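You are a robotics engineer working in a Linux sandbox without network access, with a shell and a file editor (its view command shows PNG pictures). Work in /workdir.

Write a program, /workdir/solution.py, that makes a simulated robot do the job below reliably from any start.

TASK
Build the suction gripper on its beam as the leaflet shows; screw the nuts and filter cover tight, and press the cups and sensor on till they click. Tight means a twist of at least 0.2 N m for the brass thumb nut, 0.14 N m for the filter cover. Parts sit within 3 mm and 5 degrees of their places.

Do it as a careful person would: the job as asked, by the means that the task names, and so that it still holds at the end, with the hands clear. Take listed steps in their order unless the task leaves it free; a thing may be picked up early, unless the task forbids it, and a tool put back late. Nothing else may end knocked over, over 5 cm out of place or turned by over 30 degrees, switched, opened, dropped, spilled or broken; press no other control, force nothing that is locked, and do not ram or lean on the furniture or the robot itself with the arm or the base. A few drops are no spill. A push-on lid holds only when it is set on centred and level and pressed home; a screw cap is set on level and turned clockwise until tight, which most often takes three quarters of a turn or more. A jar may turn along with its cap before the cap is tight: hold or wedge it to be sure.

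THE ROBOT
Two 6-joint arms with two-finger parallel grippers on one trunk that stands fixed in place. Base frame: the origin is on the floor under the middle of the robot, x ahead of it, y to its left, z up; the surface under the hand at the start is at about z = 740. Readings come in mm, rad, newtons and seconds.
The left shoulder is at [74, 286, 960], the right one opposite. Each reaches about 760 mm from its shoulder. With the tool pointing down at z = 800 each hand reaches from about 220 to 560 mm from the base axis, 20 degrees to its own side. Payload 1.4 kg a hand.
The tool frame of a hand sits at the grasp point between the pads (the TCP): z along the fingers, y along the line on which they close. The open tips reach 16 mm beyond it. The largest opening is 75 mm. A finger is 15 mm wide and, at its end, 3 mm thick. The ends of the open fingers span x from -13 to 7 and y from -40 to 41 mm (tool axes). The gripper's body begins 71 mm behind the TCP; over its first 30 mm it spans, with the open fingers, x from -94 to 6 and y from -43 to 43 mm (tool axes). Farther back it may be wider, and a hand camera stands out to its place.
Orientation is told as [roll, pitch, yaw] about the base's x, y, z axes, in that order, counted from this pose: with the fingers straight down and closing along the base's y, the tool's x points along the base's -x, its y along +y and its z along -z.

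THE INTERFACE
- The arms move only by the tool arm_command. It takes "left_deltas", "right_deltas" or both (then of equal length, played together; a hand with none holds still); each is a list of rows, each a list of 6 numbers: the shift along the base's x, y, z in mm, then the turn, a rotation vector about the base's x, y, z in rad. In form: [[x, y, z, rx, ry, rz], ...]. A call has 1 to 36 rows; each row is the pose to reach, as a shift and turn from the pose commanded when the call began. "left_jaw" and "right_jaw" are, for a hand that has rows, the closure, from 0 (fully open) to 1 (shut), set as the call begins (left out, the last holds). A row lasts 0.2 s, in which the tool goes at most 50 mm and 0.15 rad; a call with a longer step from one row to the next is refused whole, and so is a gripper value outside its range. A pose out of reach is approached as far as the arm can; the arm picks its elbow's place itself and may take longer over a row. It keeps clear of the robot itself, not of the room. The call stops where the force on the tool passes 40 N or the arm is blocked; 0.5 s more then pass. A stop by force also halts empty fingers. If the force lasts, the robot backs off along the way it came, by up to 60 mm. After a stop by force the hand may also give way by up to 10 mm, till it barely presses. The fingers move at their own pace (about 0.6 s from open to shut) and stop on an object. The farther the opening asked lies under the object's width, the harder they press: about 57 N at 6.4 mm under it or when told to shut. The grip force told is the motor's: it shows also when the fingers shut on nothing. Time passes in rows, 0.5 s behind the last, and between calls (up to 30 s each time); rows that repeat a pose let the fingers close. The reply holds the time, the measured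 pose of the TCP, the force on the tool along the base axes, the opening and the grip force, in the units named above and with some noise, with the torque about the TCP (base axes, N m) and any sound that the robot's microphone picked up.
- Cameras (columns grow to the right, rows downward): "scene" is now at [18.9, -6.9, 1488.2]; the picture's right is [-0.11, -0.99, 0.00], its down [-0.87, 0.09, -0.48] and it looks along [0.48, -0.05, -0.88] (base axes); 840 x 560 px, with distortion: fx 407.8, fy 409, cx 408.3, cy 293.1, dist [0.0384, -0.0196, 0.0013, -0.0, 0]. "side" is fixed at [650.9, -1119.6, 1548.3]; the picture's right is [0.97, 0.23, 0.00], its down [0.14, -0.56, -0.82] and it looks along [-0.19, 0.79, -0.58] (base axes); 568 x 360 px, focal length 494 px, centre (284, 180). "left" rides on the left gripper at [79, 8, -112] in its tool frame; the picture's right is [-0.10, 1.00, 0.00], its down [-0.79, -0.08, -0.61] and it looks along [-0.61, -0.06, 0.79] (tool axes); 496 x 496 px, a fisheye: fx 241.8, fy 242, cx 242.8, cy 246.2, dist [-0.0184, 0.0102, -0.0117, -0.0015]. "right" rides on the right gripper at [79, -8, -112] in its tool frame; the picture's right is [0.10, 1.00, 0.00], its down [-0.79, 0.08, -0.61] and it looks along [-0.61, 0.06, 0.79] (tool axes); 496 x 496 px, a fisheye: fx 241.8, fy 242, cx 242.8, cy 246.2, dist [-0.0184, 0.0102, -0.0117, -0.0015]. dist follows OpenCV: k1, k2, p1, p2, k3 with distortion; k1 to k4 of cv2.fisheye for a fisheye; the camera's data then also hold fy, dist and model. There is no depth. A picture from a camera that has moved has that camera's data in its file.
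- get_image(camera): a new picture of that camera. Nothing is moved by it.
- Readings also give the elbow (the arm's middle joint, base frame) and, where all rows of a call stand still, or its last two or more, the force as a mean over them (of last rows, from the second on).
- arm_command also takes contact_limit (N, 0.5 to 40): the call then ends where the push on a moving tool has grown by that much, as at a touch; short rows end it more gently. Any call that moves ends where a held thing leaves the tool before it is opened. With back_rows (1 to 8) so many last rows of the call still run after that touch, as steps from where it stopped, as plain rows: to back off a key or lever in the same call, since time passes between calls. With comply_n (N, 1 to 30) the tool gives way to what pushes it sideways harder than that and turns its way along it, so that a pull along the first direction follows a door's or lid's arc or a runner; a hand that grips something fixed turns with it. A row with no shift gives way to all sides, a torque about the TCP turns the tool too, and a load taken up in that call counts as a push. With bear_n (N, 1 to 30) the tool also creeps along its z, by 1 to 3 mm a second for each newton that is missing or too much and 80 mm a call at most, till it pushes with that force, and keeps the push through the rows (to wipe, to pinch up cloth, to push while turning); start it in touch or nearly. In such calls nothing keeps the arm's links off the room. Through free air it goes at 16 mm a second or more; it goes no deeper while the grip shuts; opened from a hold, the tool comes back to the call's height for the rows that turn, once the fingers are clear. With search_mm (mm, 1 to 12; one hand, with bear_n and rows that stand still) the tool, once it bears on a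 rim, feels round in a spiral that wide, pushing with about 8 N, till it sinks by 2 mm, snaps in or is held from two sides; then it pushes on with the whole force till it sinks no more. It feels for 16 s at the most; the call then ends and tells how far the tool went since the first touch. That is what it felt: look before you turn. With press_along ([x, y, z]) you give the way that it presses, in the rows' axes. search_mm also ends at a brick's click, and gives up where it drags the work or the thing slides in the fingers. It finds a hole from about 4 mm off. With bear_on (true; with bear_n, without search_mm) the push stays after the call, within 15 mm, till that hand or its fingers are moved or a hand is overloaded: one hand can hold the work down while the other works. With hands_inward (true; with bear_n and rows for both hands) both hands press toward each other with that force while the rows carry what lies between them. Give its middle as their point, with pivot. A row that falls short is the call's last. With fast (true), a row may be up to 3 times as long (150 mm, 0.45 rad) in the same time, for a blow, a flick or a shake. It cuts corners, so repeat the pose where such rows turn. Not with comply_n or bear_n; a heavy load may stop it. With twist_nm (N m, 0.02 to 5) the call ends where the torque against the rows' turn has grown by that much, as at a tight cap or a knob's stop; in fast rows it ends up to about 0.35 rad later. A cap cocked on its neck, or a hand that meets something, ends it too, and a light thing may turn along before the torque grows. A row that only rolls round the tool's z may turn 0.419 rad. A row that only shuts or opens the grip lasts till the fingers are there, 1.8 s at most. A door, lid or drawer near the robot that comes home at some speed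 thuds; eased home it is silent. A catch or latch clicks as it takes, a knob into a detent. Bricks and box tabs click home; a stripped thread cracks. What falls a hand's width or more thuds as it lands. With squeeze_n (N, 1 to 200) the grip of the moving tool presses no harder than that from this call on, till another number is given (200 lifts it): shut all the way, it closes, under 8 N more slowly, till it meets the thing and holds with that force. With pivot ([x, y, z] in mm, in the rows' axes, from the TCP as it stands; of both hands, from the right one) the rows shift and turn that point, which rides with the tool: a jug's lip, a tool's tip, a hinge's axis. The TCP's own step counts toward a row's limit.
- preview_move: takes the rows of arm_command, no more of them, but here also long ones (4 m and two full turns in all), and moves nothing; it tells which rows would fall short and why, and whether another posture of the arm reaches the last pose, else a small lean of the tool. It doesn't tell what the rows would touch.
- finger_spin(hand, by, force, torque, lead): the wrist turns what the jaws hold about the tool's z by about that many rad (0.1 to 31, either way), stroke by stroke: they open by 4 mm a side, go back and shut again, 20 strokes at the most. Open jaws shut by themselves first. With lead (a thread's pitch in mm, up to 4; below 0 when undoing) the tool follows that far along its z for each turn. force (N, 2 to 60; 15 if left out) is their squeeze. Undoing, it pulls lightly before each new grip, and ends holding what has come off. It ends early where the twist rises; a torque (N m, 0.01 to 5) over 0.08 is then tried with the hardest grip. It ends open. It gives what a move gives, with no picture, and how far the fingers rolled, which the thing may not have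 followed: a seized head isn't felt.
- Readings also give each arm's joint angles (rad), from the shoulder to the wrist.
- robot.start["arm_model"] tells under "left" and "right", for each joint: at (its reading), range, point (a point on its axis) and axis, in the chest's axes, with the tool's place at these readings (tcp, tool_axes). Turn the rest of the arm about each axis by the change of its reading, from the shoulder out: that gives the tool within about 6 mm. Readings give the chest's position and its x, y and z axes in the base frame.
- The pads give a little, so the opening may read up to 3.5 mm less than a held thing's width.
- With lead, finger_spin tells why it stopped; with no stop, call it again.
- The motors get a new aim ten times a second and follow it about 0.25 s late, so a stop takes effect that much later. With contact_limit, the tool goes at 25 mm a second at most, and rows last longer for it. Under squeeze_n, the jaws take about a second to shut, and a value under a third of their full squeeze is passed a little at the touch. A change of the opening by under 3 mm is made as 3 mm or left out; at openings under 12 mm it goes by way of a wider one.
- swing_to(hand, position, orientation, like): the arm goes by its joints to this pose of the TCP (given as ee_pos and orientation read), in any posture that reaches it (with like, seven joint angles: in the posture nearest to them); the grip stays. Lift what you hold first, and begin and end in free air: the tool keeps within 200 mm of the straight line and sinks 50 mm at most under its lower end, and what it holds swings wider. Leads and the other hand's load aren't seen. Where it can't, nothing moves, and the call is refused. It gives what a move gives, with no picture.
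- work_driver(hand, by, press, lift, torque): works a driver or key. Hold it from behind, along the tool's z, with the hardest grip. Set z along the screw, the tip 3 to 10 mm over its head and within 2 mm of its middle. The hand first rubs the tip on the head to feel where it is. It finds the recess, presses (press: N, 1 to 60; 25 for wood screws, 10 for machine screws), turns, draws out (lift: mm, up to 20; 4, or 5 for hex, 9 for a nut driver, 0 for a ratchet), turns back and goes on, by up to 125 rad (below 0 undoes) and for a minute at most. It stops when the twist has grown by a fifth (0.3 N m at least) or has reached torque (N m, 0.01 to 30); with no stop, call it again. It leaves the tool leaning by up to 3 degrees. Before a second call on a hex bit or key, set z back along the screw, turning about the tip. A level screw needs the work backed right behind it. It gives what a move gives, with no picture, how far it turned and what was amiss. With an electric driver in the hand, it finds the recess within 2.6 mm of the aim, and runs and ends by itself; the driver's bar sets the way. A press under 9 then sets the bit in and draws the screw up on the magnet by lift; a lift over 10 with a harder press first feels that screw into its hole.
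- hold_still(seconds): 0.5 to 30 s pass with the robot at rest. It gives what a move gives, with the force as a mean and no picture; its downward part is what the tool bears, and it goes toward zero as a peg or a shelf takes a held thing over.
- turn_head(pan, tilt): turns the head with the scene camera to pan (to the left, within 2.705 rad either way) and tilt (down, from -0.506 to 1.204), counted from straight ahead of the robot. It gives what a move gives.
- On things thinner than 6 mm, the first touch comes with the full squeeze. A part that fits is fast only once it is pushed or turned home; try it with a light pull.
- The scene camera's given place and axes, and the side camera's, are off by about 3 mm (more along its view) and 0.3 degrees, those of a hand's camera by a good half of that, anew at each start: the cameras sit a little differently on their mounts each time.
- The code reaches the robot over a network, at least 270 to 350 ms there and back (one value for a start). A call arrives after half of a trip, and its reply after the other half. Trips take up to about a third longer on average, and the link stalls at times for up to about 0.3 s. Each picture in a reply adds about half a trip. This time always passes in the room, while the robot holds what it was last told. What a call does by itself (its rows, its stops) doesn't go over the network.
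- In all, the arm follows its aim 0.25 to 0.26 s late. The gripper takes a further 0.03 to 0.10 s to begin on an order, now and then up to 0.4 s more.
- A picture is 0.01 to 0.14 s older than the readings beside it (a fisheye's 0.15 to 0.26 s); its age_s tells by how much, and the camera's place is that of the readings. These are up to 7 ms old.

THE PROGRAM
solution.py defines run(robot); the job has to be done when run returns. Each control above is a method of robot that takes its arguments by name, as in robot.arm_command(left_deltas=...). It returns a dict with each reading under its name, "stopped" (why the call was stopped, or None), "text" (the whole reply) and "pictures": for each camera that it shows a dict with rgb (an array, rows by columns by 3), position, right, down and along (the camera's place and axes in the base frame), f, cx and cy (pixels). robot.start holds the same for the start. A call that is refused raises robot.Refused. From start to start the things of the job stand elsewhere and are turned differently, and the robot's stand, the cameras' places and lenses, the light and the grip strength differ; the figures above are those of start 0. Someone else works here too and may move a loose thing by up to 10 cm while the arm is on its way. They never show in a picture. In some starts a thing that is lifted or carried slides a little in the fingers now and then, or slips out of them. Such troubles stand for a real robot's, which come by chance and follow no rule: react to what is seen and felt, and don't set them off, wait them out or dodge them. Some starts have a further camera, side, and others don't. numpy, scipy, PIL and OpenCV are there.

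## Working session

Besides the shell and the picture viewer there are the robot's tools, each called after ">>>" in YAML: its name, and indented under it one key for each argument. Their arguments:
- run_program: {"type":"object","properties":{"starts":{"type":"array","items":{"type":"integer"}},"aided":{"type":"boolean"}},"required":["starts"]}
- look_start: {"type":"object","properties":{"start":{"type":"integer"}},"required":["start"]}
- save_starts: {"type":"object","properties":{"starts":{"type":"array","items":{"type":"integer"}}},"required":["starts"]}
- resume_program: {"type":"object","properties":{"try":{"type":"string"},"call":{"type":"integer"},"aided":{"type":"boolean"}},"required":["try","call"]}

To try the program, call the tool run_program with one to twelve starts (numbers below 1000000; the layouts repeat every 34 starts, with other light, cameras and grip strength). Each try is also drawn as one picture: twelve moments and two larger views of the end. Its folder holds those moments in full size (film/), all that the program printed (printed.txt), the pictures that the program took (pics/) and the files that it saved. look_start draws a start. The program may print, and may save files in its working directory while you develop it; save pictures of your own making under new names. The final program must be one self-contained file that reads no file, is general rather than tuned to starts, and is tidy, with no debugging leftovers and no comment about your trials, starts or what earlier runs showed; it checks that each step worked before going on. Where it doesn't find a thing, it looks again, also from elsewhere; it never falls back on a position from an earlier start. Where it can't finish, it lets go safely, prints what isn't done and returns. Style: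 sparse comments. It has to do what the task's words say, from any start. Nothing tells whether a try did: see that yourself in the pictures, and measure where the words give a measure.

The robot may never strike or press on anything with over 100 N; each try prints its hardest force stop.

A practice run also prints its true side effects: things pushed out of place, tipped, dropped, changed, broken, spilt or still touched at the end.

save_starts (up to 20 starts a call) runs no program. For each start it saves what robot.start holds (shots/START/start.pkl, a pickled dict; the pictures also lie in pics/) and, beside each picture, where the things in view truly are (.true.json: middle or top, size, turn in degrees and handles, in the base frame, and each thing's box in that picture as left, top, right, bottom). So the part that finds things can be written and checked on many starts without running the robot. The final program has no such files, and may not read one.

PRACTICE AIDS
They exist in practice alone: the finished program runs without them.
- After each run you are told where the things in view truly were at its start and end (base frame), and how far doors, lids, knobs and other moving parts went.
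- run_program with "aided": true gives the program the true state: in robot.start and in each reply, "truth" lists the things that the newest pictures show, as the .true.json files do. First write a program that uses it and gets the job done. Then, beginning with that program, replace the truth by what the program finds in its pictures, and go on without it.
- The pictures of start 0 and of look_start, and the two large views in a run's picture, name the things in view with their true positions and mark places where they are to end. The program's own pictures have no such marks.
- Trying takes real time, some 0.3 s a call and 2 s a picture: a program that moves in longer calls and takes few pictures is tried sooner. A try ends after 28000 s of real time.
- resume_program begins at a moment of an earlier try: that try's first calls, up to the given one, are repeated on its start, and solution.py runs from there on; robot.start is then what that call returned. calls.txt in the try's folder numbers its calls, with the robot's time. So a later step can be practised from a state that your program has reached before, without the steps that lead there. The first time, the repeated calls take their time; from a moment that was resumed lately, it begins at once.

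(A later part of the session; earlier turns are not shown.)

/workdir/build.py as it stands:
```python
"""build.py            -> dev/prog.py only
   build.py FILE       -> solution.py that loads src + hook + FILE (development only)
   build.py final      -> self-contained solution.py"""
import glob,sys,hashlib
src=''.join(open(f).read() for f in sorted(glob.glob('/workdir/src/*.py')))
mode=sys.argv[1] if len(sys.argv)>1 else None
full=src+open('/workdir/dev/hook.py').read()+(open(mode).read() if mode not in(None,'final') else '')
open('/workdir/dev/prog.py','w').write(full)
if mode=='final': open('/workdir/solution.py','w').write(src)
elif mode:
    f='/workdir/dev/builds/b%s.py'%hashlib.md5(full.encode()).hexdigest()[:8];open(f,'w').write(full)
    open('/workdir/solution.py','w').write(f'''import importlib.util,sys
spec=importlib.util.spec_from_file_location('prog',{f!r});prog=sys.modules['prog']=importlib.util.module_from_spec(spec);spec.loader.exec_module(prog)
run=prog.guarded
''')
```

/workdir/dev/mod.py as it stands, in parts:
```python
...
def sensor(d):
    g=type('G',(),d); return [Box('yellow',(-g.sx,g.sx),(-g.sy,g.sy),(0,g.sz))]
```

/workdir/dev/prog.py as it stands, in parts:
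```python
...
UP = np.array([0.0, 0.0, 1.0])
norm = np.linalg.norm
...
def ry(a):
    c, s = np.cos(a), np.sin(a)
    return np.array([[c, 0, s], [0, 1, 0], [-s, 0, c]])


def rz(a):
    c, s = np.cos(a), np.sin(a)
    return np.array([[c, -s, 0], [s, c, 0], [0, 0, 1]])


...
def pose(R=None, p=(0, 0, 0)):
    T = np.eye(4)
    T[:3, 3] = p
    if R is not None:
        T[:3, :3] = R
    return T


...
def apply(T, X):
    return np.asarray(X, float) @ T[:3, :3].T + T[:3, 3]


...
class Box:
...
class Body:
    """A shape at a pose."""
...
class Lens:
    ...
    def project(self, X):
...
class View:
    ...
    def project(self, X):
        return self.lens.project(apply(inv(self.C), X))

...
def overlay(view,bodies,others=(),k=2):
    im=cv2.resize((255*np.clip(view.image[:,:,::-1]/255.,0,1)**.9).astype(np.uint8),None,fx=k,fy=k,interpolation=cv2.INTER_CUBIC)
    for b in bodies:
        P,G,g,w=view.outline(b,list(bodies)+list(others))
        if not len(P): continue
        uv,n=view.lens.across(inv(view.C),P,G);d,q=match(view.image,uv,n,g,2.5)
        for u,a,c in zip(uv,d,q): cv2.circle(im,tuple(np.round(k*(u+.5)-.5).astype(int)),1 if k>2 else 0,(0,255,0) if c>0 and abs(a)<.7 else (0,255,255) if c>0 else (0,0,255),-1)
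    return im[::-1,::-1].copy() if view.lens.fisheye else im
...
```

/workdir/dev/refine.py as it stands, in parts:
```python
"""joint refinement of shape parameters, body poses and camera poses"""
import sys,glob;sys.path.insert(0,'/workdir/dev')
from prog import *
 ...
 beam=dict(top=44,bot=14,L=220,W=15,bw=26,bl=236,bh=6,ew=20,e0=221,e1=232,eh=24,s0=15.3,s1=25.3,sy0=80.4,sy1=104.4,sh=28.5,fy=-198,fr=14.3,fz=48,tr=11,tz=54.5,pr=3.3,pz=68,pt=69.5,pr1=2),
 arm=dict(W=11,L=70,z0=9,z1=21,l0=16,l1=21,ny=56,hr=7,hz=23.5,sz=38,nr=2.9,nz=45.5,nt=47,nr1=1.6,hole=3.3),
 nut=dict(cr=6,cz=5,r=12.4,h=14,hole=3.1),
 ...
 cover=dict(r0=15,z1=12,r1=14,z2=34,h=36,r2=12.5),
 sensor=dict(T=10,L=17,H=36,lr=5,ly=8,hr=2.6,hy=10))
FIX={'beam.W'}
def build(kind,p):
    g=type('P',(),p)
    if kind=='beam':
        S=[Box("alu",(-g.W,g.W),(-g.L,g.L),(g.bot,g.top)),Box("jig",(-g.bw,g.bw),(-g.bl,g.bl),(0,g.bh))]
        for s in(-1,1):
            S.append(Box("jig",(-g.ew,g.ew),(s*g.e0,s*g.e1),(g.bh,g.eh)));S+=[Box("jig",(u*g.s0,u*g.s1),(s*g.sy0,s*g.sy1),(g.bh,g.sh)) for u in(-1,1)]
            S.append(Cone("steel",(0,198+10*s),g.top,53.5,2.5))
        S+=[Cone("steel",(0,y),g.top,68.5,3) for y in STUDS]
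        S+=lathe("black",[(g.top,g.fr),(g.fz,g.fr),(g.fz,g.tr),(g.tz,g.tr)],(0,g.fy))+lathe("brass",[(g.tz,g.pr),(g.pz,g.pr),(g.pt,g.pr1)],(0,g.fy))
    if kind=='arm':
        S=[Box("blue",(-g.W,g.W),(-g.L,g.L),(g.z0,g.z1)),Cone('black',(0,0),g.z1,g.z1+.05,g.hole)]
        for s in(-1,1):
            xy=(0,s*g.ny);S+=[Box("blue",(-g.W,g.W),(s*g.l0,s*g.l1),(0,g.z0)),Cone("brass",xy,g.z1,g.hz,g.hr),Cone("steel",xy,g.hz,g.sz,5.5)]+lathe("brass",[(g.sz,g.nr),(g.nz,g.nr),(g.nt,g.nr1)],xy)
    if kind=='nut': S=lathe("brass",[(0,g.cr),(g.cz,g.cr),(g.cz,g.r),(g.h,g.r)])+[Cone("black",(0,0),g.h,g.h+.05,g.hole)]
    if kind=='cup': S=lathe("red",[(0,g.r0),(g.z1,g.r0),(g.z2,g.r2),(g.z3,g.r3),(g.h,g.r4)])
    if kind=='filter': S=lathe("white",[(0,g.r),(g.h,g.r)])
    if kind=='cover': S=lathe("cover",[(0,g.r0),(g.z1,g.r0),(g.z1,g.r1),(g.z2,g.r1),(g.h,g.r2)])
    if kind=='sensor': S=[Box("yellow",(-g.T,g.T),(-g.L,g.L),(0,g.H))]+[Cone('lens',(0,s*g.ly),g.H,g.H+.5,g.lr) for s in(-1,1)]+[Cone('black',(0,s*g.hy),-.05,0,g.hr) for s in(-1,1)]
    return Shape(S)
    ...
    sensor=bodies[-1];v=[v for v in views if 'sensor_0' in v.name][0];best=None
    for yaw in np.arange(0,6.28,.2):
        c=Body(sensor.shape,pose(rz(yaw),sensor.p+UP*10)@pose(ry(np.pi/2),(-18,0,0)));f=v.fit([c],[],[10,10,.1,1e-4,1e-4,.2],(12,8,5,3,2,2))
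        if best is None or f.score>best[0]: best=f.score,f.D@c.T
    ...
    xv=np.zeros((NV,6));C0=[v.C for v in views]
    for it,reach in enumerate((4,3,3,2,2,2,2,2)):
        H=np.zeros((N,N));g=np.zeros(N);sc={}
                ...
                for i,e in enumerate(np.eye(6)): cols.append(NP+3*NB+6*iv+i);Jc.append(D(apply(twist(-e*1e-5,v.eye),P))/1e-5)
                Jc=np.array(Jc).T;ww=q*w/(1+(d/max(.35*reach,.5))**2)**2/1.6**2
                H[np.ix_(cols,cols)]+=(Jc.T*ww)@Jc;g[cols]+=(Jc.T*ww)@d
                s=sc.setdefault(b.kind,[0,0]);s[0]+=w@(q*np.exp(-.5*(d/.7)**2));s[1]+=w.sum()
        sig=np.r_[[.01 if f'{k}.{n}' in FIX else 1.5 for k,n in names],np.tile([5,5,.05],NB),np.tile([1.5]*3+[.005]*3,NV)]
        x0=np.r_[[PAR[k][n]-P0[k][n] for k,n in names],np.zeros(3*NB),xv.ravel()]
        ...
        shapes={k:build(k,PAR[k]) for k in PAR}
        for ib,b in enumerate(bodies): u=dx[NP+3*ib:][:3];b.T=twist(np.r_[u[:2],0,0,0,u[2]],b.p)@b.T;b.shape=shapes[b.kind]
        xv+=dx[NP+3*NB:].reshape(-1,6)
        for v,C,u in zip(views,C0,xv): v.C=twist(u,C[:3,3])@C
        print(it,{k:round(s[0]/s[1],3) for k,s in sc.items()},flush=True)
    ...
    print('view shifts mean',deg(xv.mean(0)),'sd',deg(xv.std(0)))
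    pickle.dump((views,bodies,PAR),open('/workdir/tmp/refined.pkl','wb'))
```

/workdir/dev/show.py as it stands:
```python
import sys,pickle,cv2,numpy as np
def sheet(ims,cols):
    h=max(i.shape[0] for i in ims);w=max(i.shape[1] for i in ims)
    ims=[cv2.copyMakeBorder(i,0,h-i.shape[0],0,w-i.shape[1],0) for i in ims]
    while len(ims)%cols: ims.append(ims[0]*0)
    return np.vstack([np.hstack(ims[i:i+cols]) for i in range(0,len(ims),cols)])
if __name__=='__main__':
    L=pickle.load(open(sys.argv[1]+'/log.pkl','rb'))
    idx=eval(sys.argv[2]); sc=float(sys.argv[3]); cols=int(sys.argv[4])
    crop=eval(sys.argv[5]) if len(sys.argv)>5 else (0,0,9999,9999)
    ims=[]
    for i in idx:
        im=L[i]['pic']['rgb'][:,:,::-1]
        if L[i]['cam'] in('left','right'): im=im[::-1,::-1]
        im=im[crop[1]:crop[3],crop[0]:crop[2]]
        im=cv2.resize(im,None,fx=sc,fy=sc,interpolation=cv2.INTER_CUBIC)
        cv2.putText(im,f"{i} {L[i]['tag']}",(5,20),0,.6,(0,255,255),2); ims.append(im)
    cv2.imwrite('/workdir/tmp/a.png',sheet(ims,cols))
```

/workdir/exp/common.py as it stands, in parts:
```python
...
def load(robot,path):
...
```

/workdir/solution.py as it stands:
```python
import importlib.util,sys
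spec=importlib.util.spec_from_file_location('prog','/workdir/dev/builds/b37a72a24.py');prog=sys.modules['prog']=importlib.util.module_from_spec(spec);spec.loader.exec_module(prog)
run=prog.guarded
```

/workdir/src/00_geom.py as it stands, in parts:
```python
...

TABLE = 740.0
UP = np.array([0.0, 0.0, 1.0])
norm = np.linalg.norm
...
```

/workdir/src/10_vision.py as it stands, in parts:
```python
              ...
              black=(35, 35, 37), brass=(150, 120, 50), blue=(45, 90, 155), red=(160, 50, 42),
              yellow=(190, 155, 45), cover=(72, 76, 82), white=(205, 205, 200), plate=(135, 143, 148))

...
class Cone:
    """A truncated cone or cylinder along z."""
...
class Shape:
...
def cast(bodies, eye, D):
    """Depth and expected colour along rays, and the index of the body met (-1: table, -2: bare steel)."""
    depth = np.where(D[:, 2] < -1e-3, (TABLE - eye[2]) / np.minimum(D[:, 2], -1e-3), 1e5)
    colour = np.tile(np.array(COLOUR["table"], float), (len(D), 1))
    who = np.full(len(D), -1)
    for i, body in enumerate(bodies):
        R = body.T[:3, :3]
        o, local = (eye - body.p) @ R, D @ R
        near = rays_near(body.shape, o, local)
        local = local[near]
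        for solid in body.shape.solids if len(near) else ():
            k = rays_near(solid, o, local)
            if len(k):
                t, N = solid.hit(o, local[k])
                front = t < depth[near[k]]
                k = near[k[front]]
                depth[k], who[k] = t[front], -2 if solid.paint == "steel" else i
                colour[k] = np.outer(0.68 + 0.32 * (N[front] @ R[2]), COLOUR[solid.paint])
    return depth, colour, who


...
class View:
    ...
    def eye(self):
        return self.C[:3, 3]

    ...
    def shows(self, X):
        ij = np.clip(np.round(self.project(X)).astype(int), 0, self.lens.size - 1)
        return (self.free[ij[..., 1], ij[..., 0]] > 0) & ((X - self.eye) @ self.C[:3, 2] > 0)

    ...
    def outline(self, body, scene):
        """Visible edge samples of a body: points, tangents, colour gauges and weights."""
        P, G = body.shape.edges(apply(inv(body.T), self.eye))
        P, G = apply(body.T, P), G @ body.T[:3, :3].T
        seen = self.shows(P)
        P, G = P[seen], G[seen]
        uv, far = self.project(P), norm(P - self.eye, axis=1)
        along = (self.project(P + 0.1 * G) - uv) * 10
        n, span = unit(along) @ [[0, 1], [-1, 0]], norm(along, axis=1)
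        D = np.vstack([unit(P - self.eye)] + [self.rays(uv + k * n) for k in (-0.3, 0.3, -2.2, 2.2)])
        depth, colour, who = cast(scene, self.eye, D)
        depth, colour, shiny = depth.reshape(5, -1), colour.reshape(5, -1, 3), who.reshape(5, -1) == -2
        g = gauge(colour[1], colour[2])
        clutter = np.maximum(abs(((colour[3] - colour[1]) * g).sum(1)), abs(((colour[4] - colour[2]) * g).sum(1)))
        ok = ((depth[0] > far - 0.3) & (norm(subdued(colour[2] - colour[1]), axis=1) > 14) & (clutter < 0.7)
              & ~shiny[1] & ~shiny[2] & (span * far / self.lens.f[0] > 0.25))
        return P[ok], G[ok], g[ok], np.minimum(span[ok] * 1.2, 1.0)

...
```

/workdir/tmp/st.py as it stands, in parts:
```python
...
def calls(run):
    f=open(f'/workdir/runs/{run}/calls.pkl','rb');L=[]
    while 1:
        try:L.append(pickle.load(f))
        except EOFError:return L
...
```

View /workdir/tmp/a.png

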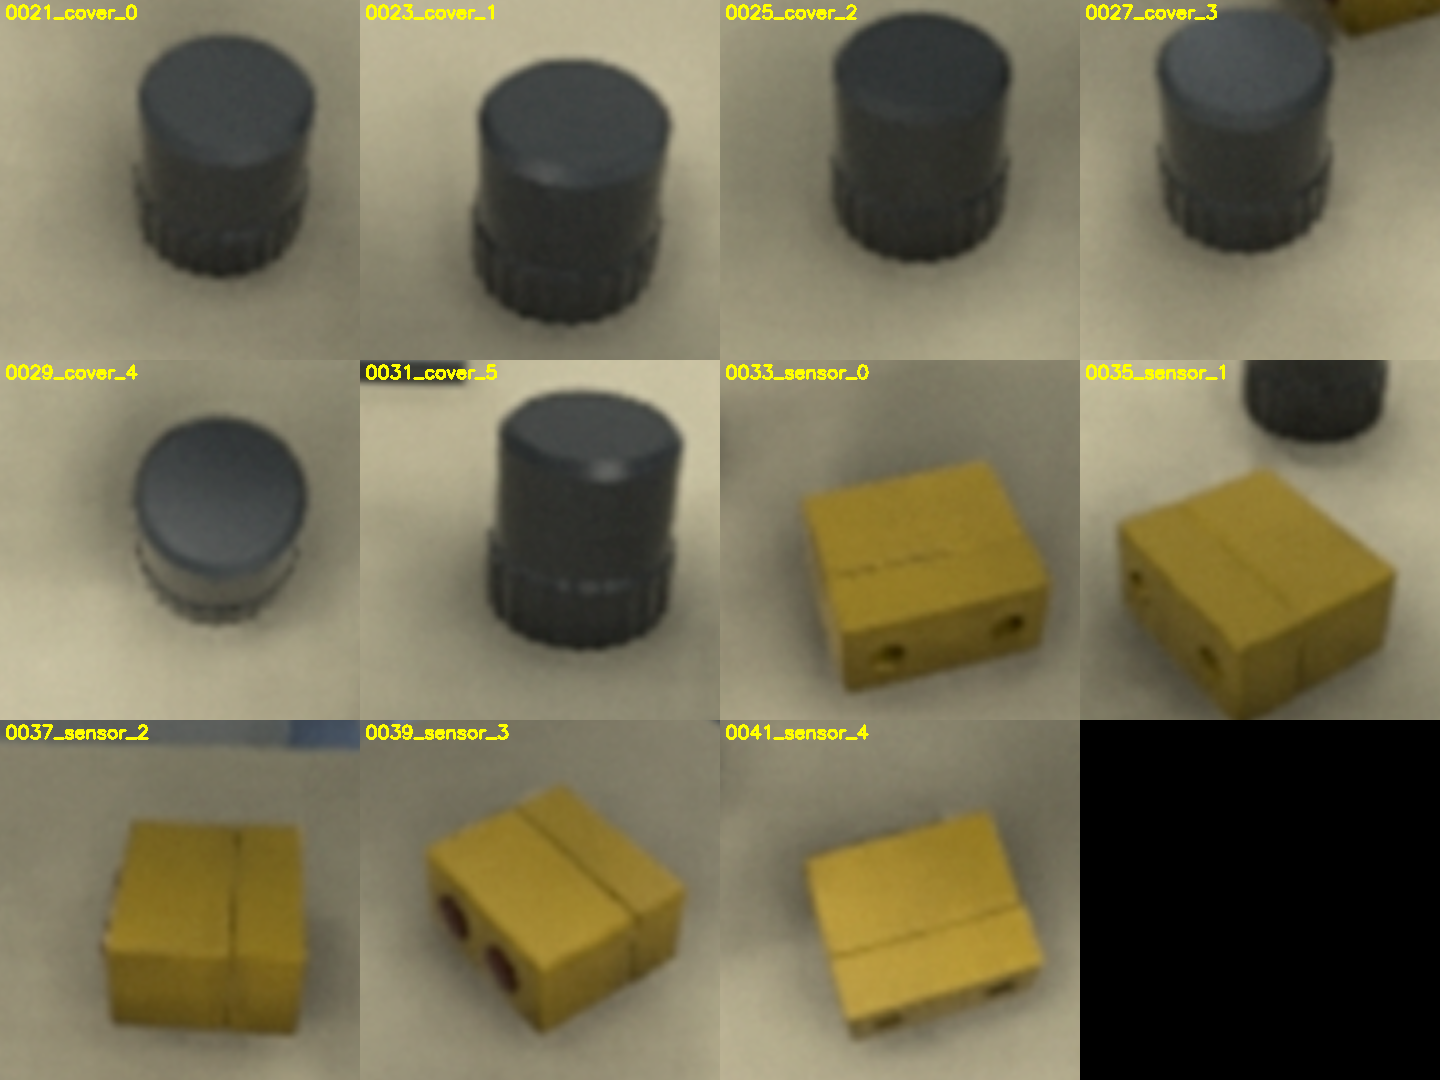

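```bash
cd /workdir; cat > dev/rv.py <<'EOF'
"""overlays of tmp/refined.pkl: rv.py 'tag:kind,tag:kind' k cols crop"""
import sys;sys.path.insert(0,'/workdir/dev')
from refine import *
from show import sheet
views,bodies,PAR=pickle.load(open('/workdir/tmp/refined.pkl','rb'))
k=float(sys.argv[2]);cols=int(sys.argv[3]);crop=int(sys.argv[4]);ims=[]
for item in sys.argv[1].split(','):
    tag,kind=item.split(':')
    for v in views:
        if tag not in v.name: continue
        tcp=v.eye+v.C[:3,2]*150
        b=min((b for b in bodies if b.kind==kind),key=lambda b:norm(b.p-tcp))
        c=apply(b.T,b.shape.centre) if kind!='beam' else apply(b.T,[0,-198 if 'seat' in tag else 198,50])
        im=overlay(v,[b] if len(sys.argv)<6 else [],[o for o in bodies if o is not b],k)
        u=v.lens.size-1-v.project(c)
        im=cv2.getRectSubPix(im,(int(2*crop*k),int(2*crop*k)),tuple(float(x) for x in k*u))
        cv2.putText(im,v.name,(5,18),0,.6,(0,255,255),2);ims.append(im)
cv2.imwrite('/workdir/tmp/a.png',sheet(ims,cols))
EOF
python3 dev/rv.py arm2:arm 3 3 90
```

```text
(no output)
```

View /workdir/tmp/a.png

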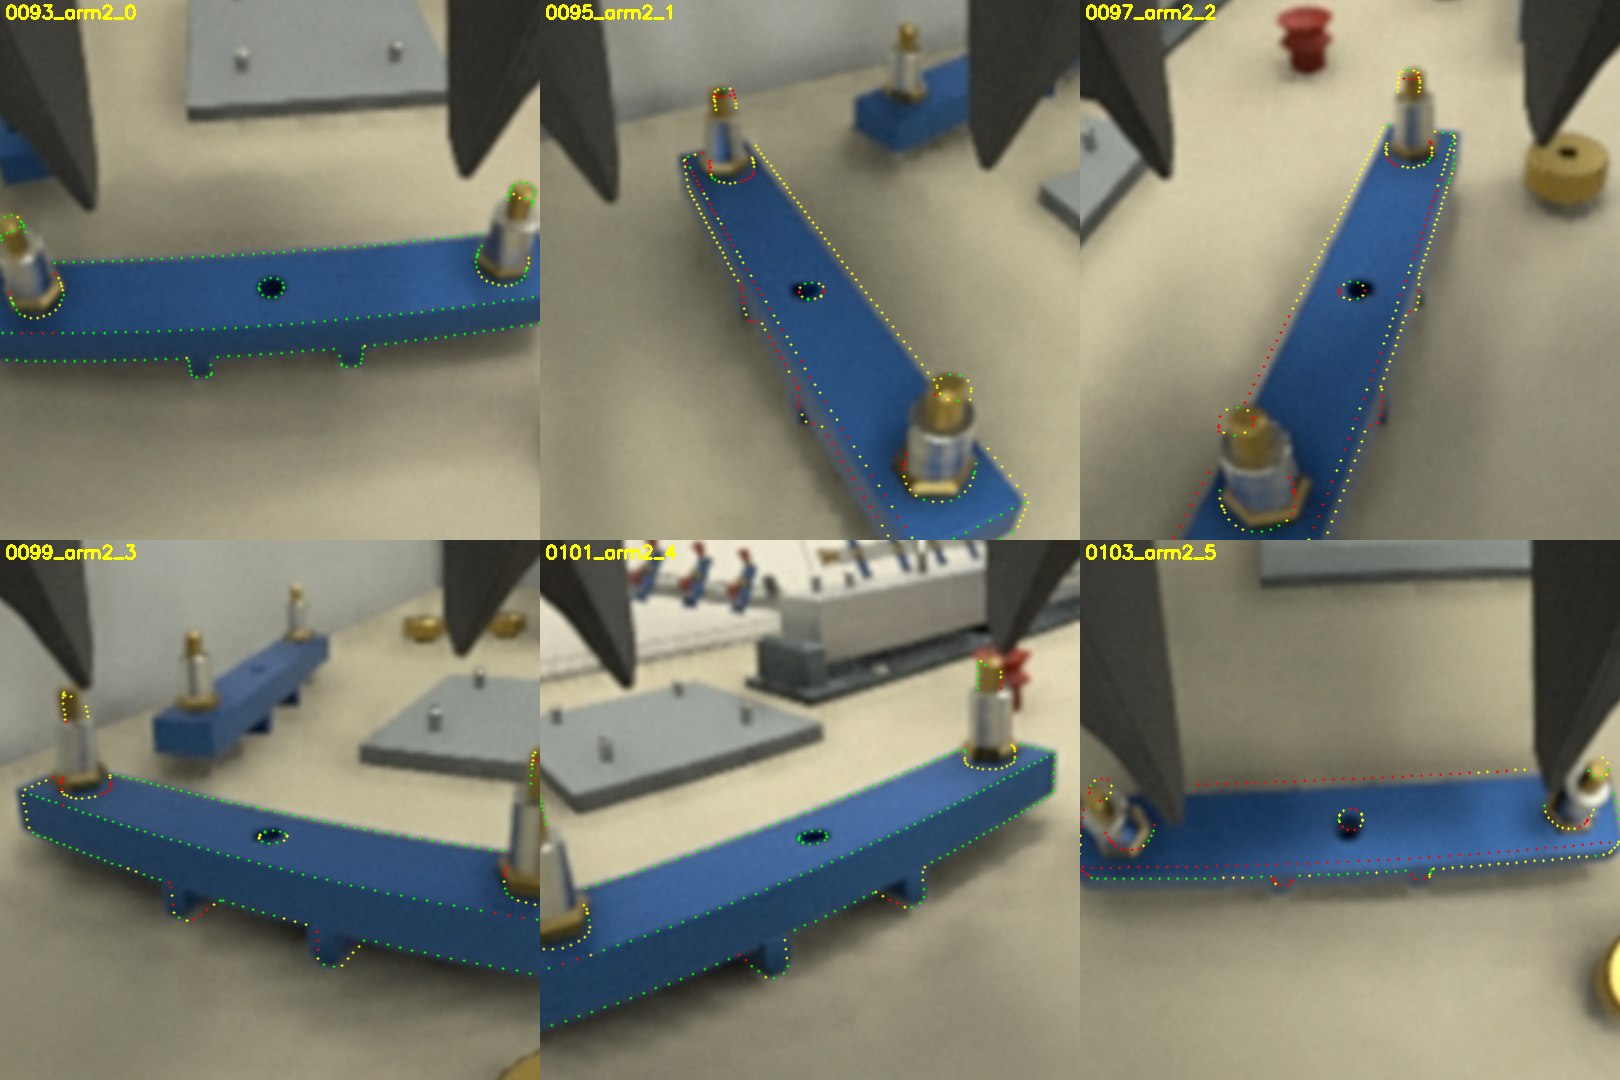

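```bash
cd /workdir; python3 - <<'EOF'
s=open('dev/refine.py').read()
s=s.replace("arm=dict(W=11,","arm=dict(lw=9,W=11,").replace('Box("blue",(-g.W,g.W),(s*g.l0,s*g.l1),(0,g.z0))','Box("blue",(-g.lw,g.lw),(s*g.l0,s*g.l1),(0,g.z0))')
s=s.replace("sensor=dict(T=10,L=17,H=36,lr=5,ly=8,hr=2.6,hy=10)","sensor=dict(T=8.5,L=17,H=33,lr=5,ly=8,hr=2.6,hy=10)")
s=s.replace("""    for yaw in np.arange(0,6.28,.2):
        c=Body(sensor.shape,pose(rz(yaw),sensor.p+UP*10)@pose(ry(np.pi/2),(-18,0,0)))""","""    for yaw in np.arange(-.3,.6,.1):
        c=Body(sensor.shape,pose(rz(yaw),sensor.p+UP*8.5)@pose(ry(np.pi/2),(0,0,0))@pose(None,(0,0,-16.5)))""")
s=s.replace("for it,reach in enumerate((4,3,3,2,2,2,2,2)):","for it,reach in enumerate((9,8,7,6,5,5,4,4,3,3,3,2,2,2,2,2)):")
s=s.replace("ww=q*w/(1+(d/max(.35*reach,.5))**2)**2/1.6**2","ww=q*w/(1+(d/max(.4*reach,.7))**2)**2/1.6**2")
s=s.replace("np.tile([1.5]*3+[.005]*3,NV)","np.tile([2.5]*3+[.008]*3,NV)")
s=s.replace("b.shape=shapes[b.kind]\n","b.shape=shapes[b.kind]\n        sensor.T[2,3]=740+PAR['sensor']['T']\n")
open('dev/refine.py','w').write(s)
EOF
time python3 dev/refine.py
```

```text
sensor 0.4172485122179766
0 {'beam': np.float64(0.646), 'arm': np.float64(0.192), 'cup': np.float64(0.274), 'cover': np.float64(0.317), 'sensor': np.float64(0.089), 'filter': np.float64(0.469), 'nut': np.float64(0.139)}
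1 {'beam': np.float64(0.752), 'arm': np.float64(0.411), 'cup': np.float64(0.568), 'cover': np.float64(0.733), 'sensor': np.float64(0.473), 'filter': np.float64(0.758), 'nut': np.float64(0.394)}
2 {'beam': np.float64(0.774), 'arm': np.float64(0.541), 'cup': np.float64(0.709), 'cover': np.float64(0.816), 'sensor': np.float64(0.612), 'filter': np.float64(0.782), 'nut': np.float64(0.572)}
3 {'beam': np.float64(0.778), 'arm': np.float64(0.591), 'cup': np.float64(0.73), 'cover': np.float64(0.825), 'sensor': np.float64(0.635), 'filter': np.float64(0.781), 'nut': np.float64(0.593)}
4 {'beam': np.float64(0.781), 'arm': np.float64(0.602), 'cup': np.float64(0.729), 'cover': np.float64(0.825), 'sensor': np.float64(0.639), 'filter': np.float64(0.784), 'nut': np.float64(0.619)}
5 {'beam': np.float64(0.782), 'arm': np.float64(0.6), 'cup': np.float64(0.729), 'cover': np.float64(0.826), 'sensor': np.float64(0.633), 'filter': np.float64(0.788), 'nut': np.float64(0.623)}
6 {'beam': np.float64(0.783), 'arm': np.float64(0.601), 'cup': np.float64(0.722), 'cover': np.float64(0.825), 'sensor': np.float64(0.633), 'filter': np.float64(0.787), 'nut': np.float64(0.625)}
7 {'beam': np.float64(0.783), 'arm': np.float64(0.602), 'cup': np.float64(0.724), 'cover': np.float64(0.826), 'sensor': np.float64(0.633), 'filter': np.float64(0.789), 'nut': np.float64(0.628)}
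8 {'beam': np.float64(0.782), 'arm': np.float64(0.602), 'cup': np.float64(0.727), 'cover': np.float64(0.826), 'sensor': np.float64(0.633), 'filter': np.float64(0.789), 'nut': np.float64(0.629)}
9 {'beam': np.float64(0.783), 'arm': np.float64(0.602), 'cup': np.float64(0.729), 'cover': np.float64(0.826), 'sensor': np.float64(0.632), 'filter': np.float64(0.788), 'nut': np.float64(0.628)}
10 {'beam': np.float64(0.782), 'arm': np.float64(0.602), 'cup': np.float64(0.733), 'cover': np.float64(0.825), 'sensor': np.float64(0.633), 'filter': np.float64(0.788), 'nut': np.float64(0.629)}
11 {'beam': np.float64(0.776), 'arm': np.float64(0.602), 'cup': np.float64(0.735), 'cover': np.float64(0.825), 'sensor': np.float64(0.633), 'filter': np.float64(0.788), 'nut': np.float64(0.628)}
12 {'beam': np.float64(0.771), 'arm': np.float64(0.601), 'cup': np.float64(0.736), 'cover': np.float64(0.822), 'sensor': np.float64(0.632), 'filter': np.float64(0.788), 'nut': np.float64(0.625)}
13 {'beam': np.float64(0.772), 'arm': np.float64(0.601), 'cup': np.float64(0.737), 'cover': np.float64(0.822), 'sensor': np.float64(0.632), 'filter': np.float64(0.787), 'nut': np.float64(0.623)}
14 {'beam': np.float64(0.772), 'arm': np.float64(0.601), 'cup': np.float64(0.737), 'cover': np.float64(0.822), 'sensor': np.float64(0.632), 'filter': np.float64(0.787), 'nut': np.float64(0.623)}
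15 {'beam': np.float64(0.772), 'arm': np.float64(0.601), 'cup': np.float64(0.737), 'cover': np.float64(0.822), 'sensor': np.float64(0.631), 'filter': np.float64(0.787), 'nut': np.float64(0.623)}
beam top=42.90(0.08), bot=13.53(0.08), L=220.45(0.27), W=15.00(0.01), bw=26.06(0.06), bl=236.64(0.27), bh=4.51(0.07), ew=19.89(0.12), e0=220.89(0.33), e1=232.62(0.28), eh=22.94(0.13), s0=15.53(0.17), s1=25.12(0.10), sy0=80.33(0.29), sy1=104.71(0.26), sh=27.03(0.14), fy=-198.73(0.25), fr=14.30(0.09), fz=47.53(0.27), tr=11.12(0.16), tz=53.83(0.20), pr=3.25(0.08), pz=67.43(0.22), pt=68.25(0.39), pr1=2.55(0.49)
arm lw=10.82(0.17), W=10.96(0.03), L=70.18(0.12), z0=8.77(0.12), z1=20.59(0.10), l0=16.06(0.33), l1=21.05(0.25), ny=56.49(0.10), hr=6.35(0.07), hz=24.15(0.59), sz=38.22(1.09), nr=2.81(0.09), nz=43.57(0.47), nt=45.90(0.13), nr1=2.92(0.07), hole=2.94(0.07)
nut cr=6.66(0.52), cz=4.93(0.27), r=12.78(0.06), h=13.16(0.14), hole=2.93(0.10)
cup r0=7.21(0.07), z1=7.17(0.23), z2=11.66(0.10), r2=10.82(0.04), z3=15.41(0.26), r3=7.44(0.29), h=21.99(0.09), r4=11.43(0.04)
filter r=8.05(0.10), h=20.89(0.24)
cover r0=15.77(0.08), z1=11.75(0.73), r1=14.80(0.07), z2=32.39(0.21), h=34.45(0.44), r2=12.85(0.52)
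sensor T=8.55(0.12), L=16.81(0.09), H=29.72(0.16), lr=4.12(0.30), ly=7.21(0.40), hr=2.59(0.24), hy=10.03(0.31)
view shifts mean [-0.   -0.   -2.02 -0.01 -0.62 -0.1 ] sd [1.36 1.59 0.84 0.15 0.21 0.14]
real	1m11.430s
user	1m11.067s
sys	0m0.274s
```

```bash
cd /workdir; python3 - <<'EOF'
import json,glob
seen={}
for f in sorted(glob.glob('shots/*/pics/*scene.true.json')):
    for t in json.load(open(f))['things']:
        k=(t['name'],str(t.get('size')),str(t.get('foot_top_z')))
        seen.setdefault(k,[]).append(f.split('/')[1])
for k,v in seen.items(): print(k,len(v),sorted(set(v))[:6] if len(v)<30 else '')
print(json.load(open('shots/0/pics/000_scene.true.json'))['things'][:2])
EOF
python3 dev/rv.py seat:beam,pins:beam 4 4 48
```

```text
('blue cross arm', '[22.0, 140.0, 47.0]', '[740.0, 787.0]') 144 
('white filter element', '[16.0, 15.0, 22.0]', '[740.0, 762.0]') 35 
('brass thumb nut', '[26.0, 24.0, 14.0]', '[740.0, 754.0]') 134 
('red suction cup', '[22.0, 21.0, 23.0]', '[740.0, 763.0]') 235 
('red suction cup', '[22.0, 21.0, 23.0]', '[735.0, 765.0]') 2 ['1', '35']
('red suction cup', '[22.0, 21.0, 23.0]', '[748.0, 771.0]') 15 ['1', '13', '16', '17', '21', '22']
('brass thumb nut', '[26.0, 24.0, 14.0]', '[748.0, 762.0]') 6 ['10', '11', '31', '32', '6', '9']
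('brass thumb nut', '[26.0, 24.0, 14.0]', '[734.0, 768.0]') 1 ['16']
('brass thumb nut', '[26.0, 24.0, 14.0]', '[740.0, 764.0]') 1 ['2']
('brass thumb nut', '[26.0, 24.0, 14.0]', '[735.0, 769.0]') 1 ['20']
('red suction cup', '[22.0, 21.0, 23.0]', '[734.0, 766.0]') 1 ['27']
('white filter element', '[16.0, 15.0, 22.0]', '[740.0, 755.0]') 1 ['4']
[{'name': 'blue cross arm', 'centre': [405.0, -115.0, 763.0], 'size': [22.0, 140.0, 47.0], 'yaw': 9.0, 'tilt': 0, 'foot_top_z': [740.0, 787.0], 'box': [405, 281, 475, 311]}, {'name': 'blue cross arm', 'centre': [310.0, 76.0, 763.0], 'size': [22.0, 140.0, 47.0], 'yaw': -177.0, 'tilt': 0, 'foot_top_z': [740.0, 787.0], 'box': [310, 338, 385, 360]}]
```

View /workdir/tmp/a.png

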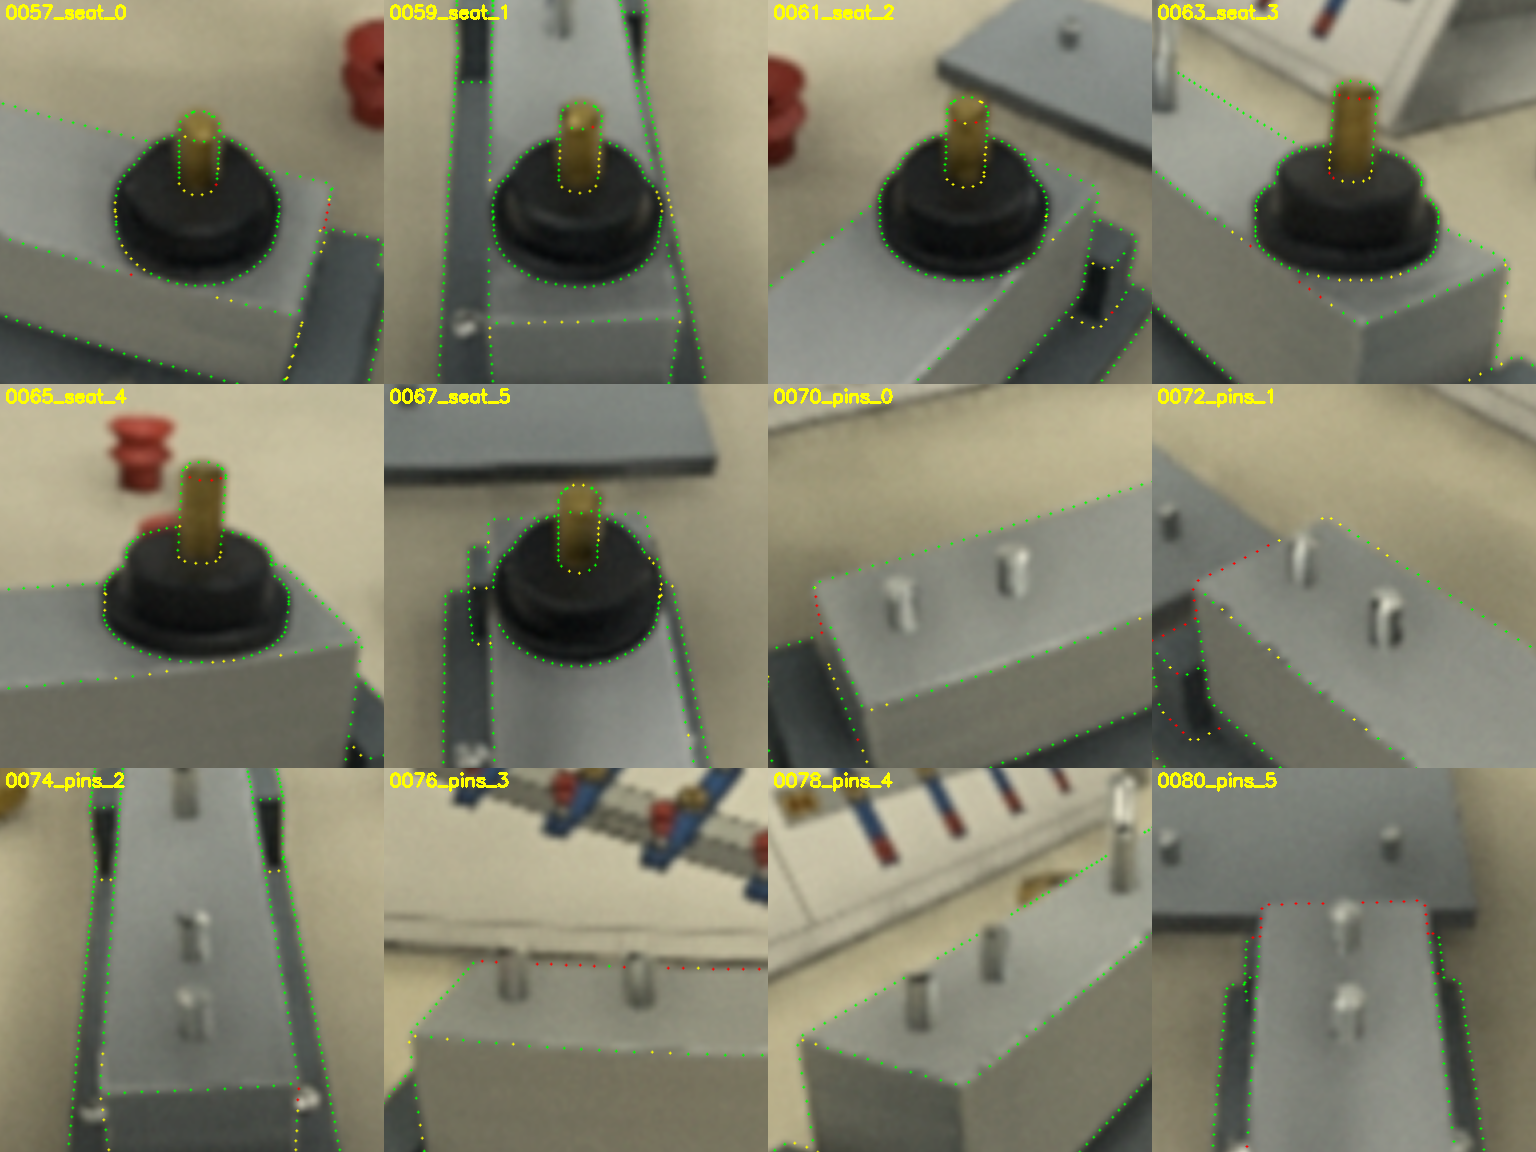

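```bash
cd /workdir; cat > src/20_models.py <<'EOF'


# ---------------------------------------------------------------- the things

BEAM_TOP = 44.0
STUDS = (-138.0, -46.0, 46.0, 138.0)
STUD_TOP = 68.5
FILTER_Y, FILTER_SEAT, FILTER_PIN = -198.2, 54.8, 69.2
SENSOR_Y, SENSOR_PIN = 198.0, 53.5
BAR_FOOT, BAR_TOP = 9.6, 21.6
NIPPLE_Y, NIPPLE_FOOT, NIPPLE_TOP = 56.3, 39.0, 47.0


def lathe(paint, profile, xy=(0, 0)):
    return [Cone(paint, xy, z0, z1, r0, r1) for (z0, r0), (z1, r1) in zip(profile, profile[1:]) if z1 > z0]


def spot(paint, z, r, xy=(0, 0)):
    return Cone(paint, xy, z - 0.05, z + 0.05, r)


def beam_shape():
    solids = [Box("alu", (-15, 15), (-220, 220), (14.4, BEAM_TOP)), Box("jig", (-26, 26), (-236.2, 236.2), (0, 5.5))]
    for s in (-1, 1):
        solids.append(Box("jig", (-19.9, 19.9), (s * 220.5, s * 232.2), (5.5, 24)))
        solids += [Box("jig", (u * 15.5, u * 25.1), (s * 80.2, s * 104.5), (5.5, 28)) for u in (-1, 1)]
        solids.append(Cone("steel", (0, SENSOR_Y + 10 * s), BEAM_TOP, SENSOR_PIN, 2.5))
    solids += [Cone("steel", (0, y), BEAM_TOP, STUD_TOP, 3) for y in STUDS]
    solids += lathe("black", [(BEAM_TOP, 14.3), (48.5, 14.3), (48.5, 11.1), (FILTER_SEAT, 11.1)], (0, FILTER_Y))
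    return Shape(solids + [Cone("brass", (0, FILTER_Y), FILTER_SEAT, FILTER_PIN, 3.25)])


def cross_arm_shape():
    solids = [Box("blue", (-11, 11), (-70, 70), (BAR_FOOT, BAR_TOP)), spot("black", BAR_TOP, 2.95)]
    for s in (-1, 1):
        xy = (0, s * NIPPLE_Y)
        solids += [Box("blue", (-10.9, 10.9), (s * 16, s * 21), (0, BAR_FOOT)), Cone("brass", xy, BAR_TOP, 24.8, 6.35),
                   Cone("steel", xy, 24.8, NIPPLE_FOOT, 5.3), Cone("brass", xy, NIPPLE_FOOT, NIPPLE_TOP, 2.85)]
    return Shape(solids)


BEAM = beam_shape()
SHAPES = {
    "cross arm": cross_arm_shape(),
    "nut": Shape(lathe("brass", [(0, 6.5), (5.9, 6.5), (5.9, 12.75), (14.1, 12.75)]) + [spot("black", 14.1, 2.95)]),
    "cup": Shape(lathe("red", [(0, 7.2), (8.2, 7.2), (12.65, 10.8), (16.4, 7.45), (23, 11.4)])),
    "filter": Shape(lathe("white", [(0, 8.0), (22, 8.0)])),
    "cover": Shape(lathe("cover", [(0, 15.75), (12.75, 15.75), (12.75, 14.8), (33.4, 14.8), (35.45, 12.85)])),
    "sensor": Shape([Box("yellow", (-9, 9), (-16.9, 16.9), (0, 29.8))]
                    + [spot("lens", 30.0, 4.6, (0, y)) for y in (-7.3, 7.3)]
                    + [spot("bore", 0.0, 2.6, (0, y)) for y in (-10, 10)]),
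}
EOF
python3 - <<'EOF'
s=open('/workdir/src/10_vision.py').read()
s=s.replace('white=(205, 205, 200), plate=(135, 143, 148))','white=(205, 205, 200), plate=(135, 143, 148),\n              lens=(70, 32, 28), bore=(85, 68, 25))')
s=s.replace("depth = np.where(D[:, 2] < -1e-3, (TABLE - eye[2])","depth = np.where(D[:, 2] < -1e-3, (TABLE_SEEN - eye[2])")
s=s.replace("        seen = self.shows(P)\n        P, G = P[seen], G[seen]\n","        seen = self.shows(P)\n        P, G = P[seen], G[seen]\n        P[:, 2] = np.maximum(P[:, 2], TABLE_SEEN)\n")
open('/workdir/src/10_vision.py','w').write(s)
s=open('/workdir/src/00_geom.py').read()
s=s.replace("TABLE = 740.0\n","TABLE, TABLE_SEEN = 740.0, 741.0    # where things rest, and where the surface is seen\n")
open('/workdir/src/00_geom.py','w').write(s)
EOF
cat runs/024_start0/printed.txt | tail -20; python3 - <<'EOF'
import pickle
for run in ('024_start0','025_start0'):
    f=open(f'/workdir/runs/{run}/calls.pkl','rb');last={}
    while True:
        try: n,kw,r=pickle.load(f)
        except EOFError: break
        for t in r.get('truth') or []:
            if t['centre'][2]>790: last[t['name'],round(t['centre'][1]/30)]=t
    print(run,*last.values(),sep='\n')
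EOF
python3 build.py; python3 dev/rv.py filter:filter,cup:cup,nut:nut 5 5 26 raw
```

```text
024_start0
{'name': 'blue cross arm', 'centre': [492.0, -161.0, 798.0], 'size': [22.0, 140.0, 47.0], 'yaw': -89.0, 'tilt': 0, 'foot_top_z': [775.0, 822.0]}
{'name': 'blue cross arm', 'centre': [494.0, 115.0, 798.0], 'size': [22.0, 140.0, 47.0], 'yaw': -89.0, 'tilt': 0, 'foot_top_z': [775.0, 822.0]}
{'name': 'brass thumb nut', 'centre': [494.0, 116.0, 803.0], 'size': [26.0, 24.0, 14.0], 'yaw': 118.0, 'tilt': 0, 'foot_top_z': [796.0, 810.0]}
025_start0
{'name': 'blue cross arm', 'centre': [493.0, -161.0, 798.0], 'size': [22.0, 140.0, 47.0], 'yaw': -89.0, 'tilt': 0, 'foot_top_z': [775.0, 822.0]}
{'name': 'blue cross arm', 'centre': [493.0, 115.0, 798.0], 'size': [22.0, 140.0, 47.0], 'yaw': -88.0, 'tilt': 0, 'foot_top_z': [775.0, 822.0]}
{'name': 'brass thumb nut', 'centre': [493.0, 116.0, 803.0], 'size': [26.0, 24.0, 14.0], 'yaw': 144.0, 'tilt': 0, 'foot_top_z': [796.0, 810.0]}
{'name': 'red suction cup', 'centre': [545.0, 115.0, 838.0], 'size': [22.0, 21.0, 23.0], 'yaw': 132.0, 'tilt': 2, 'foot_top_z': [827.0, 850.0]}
```

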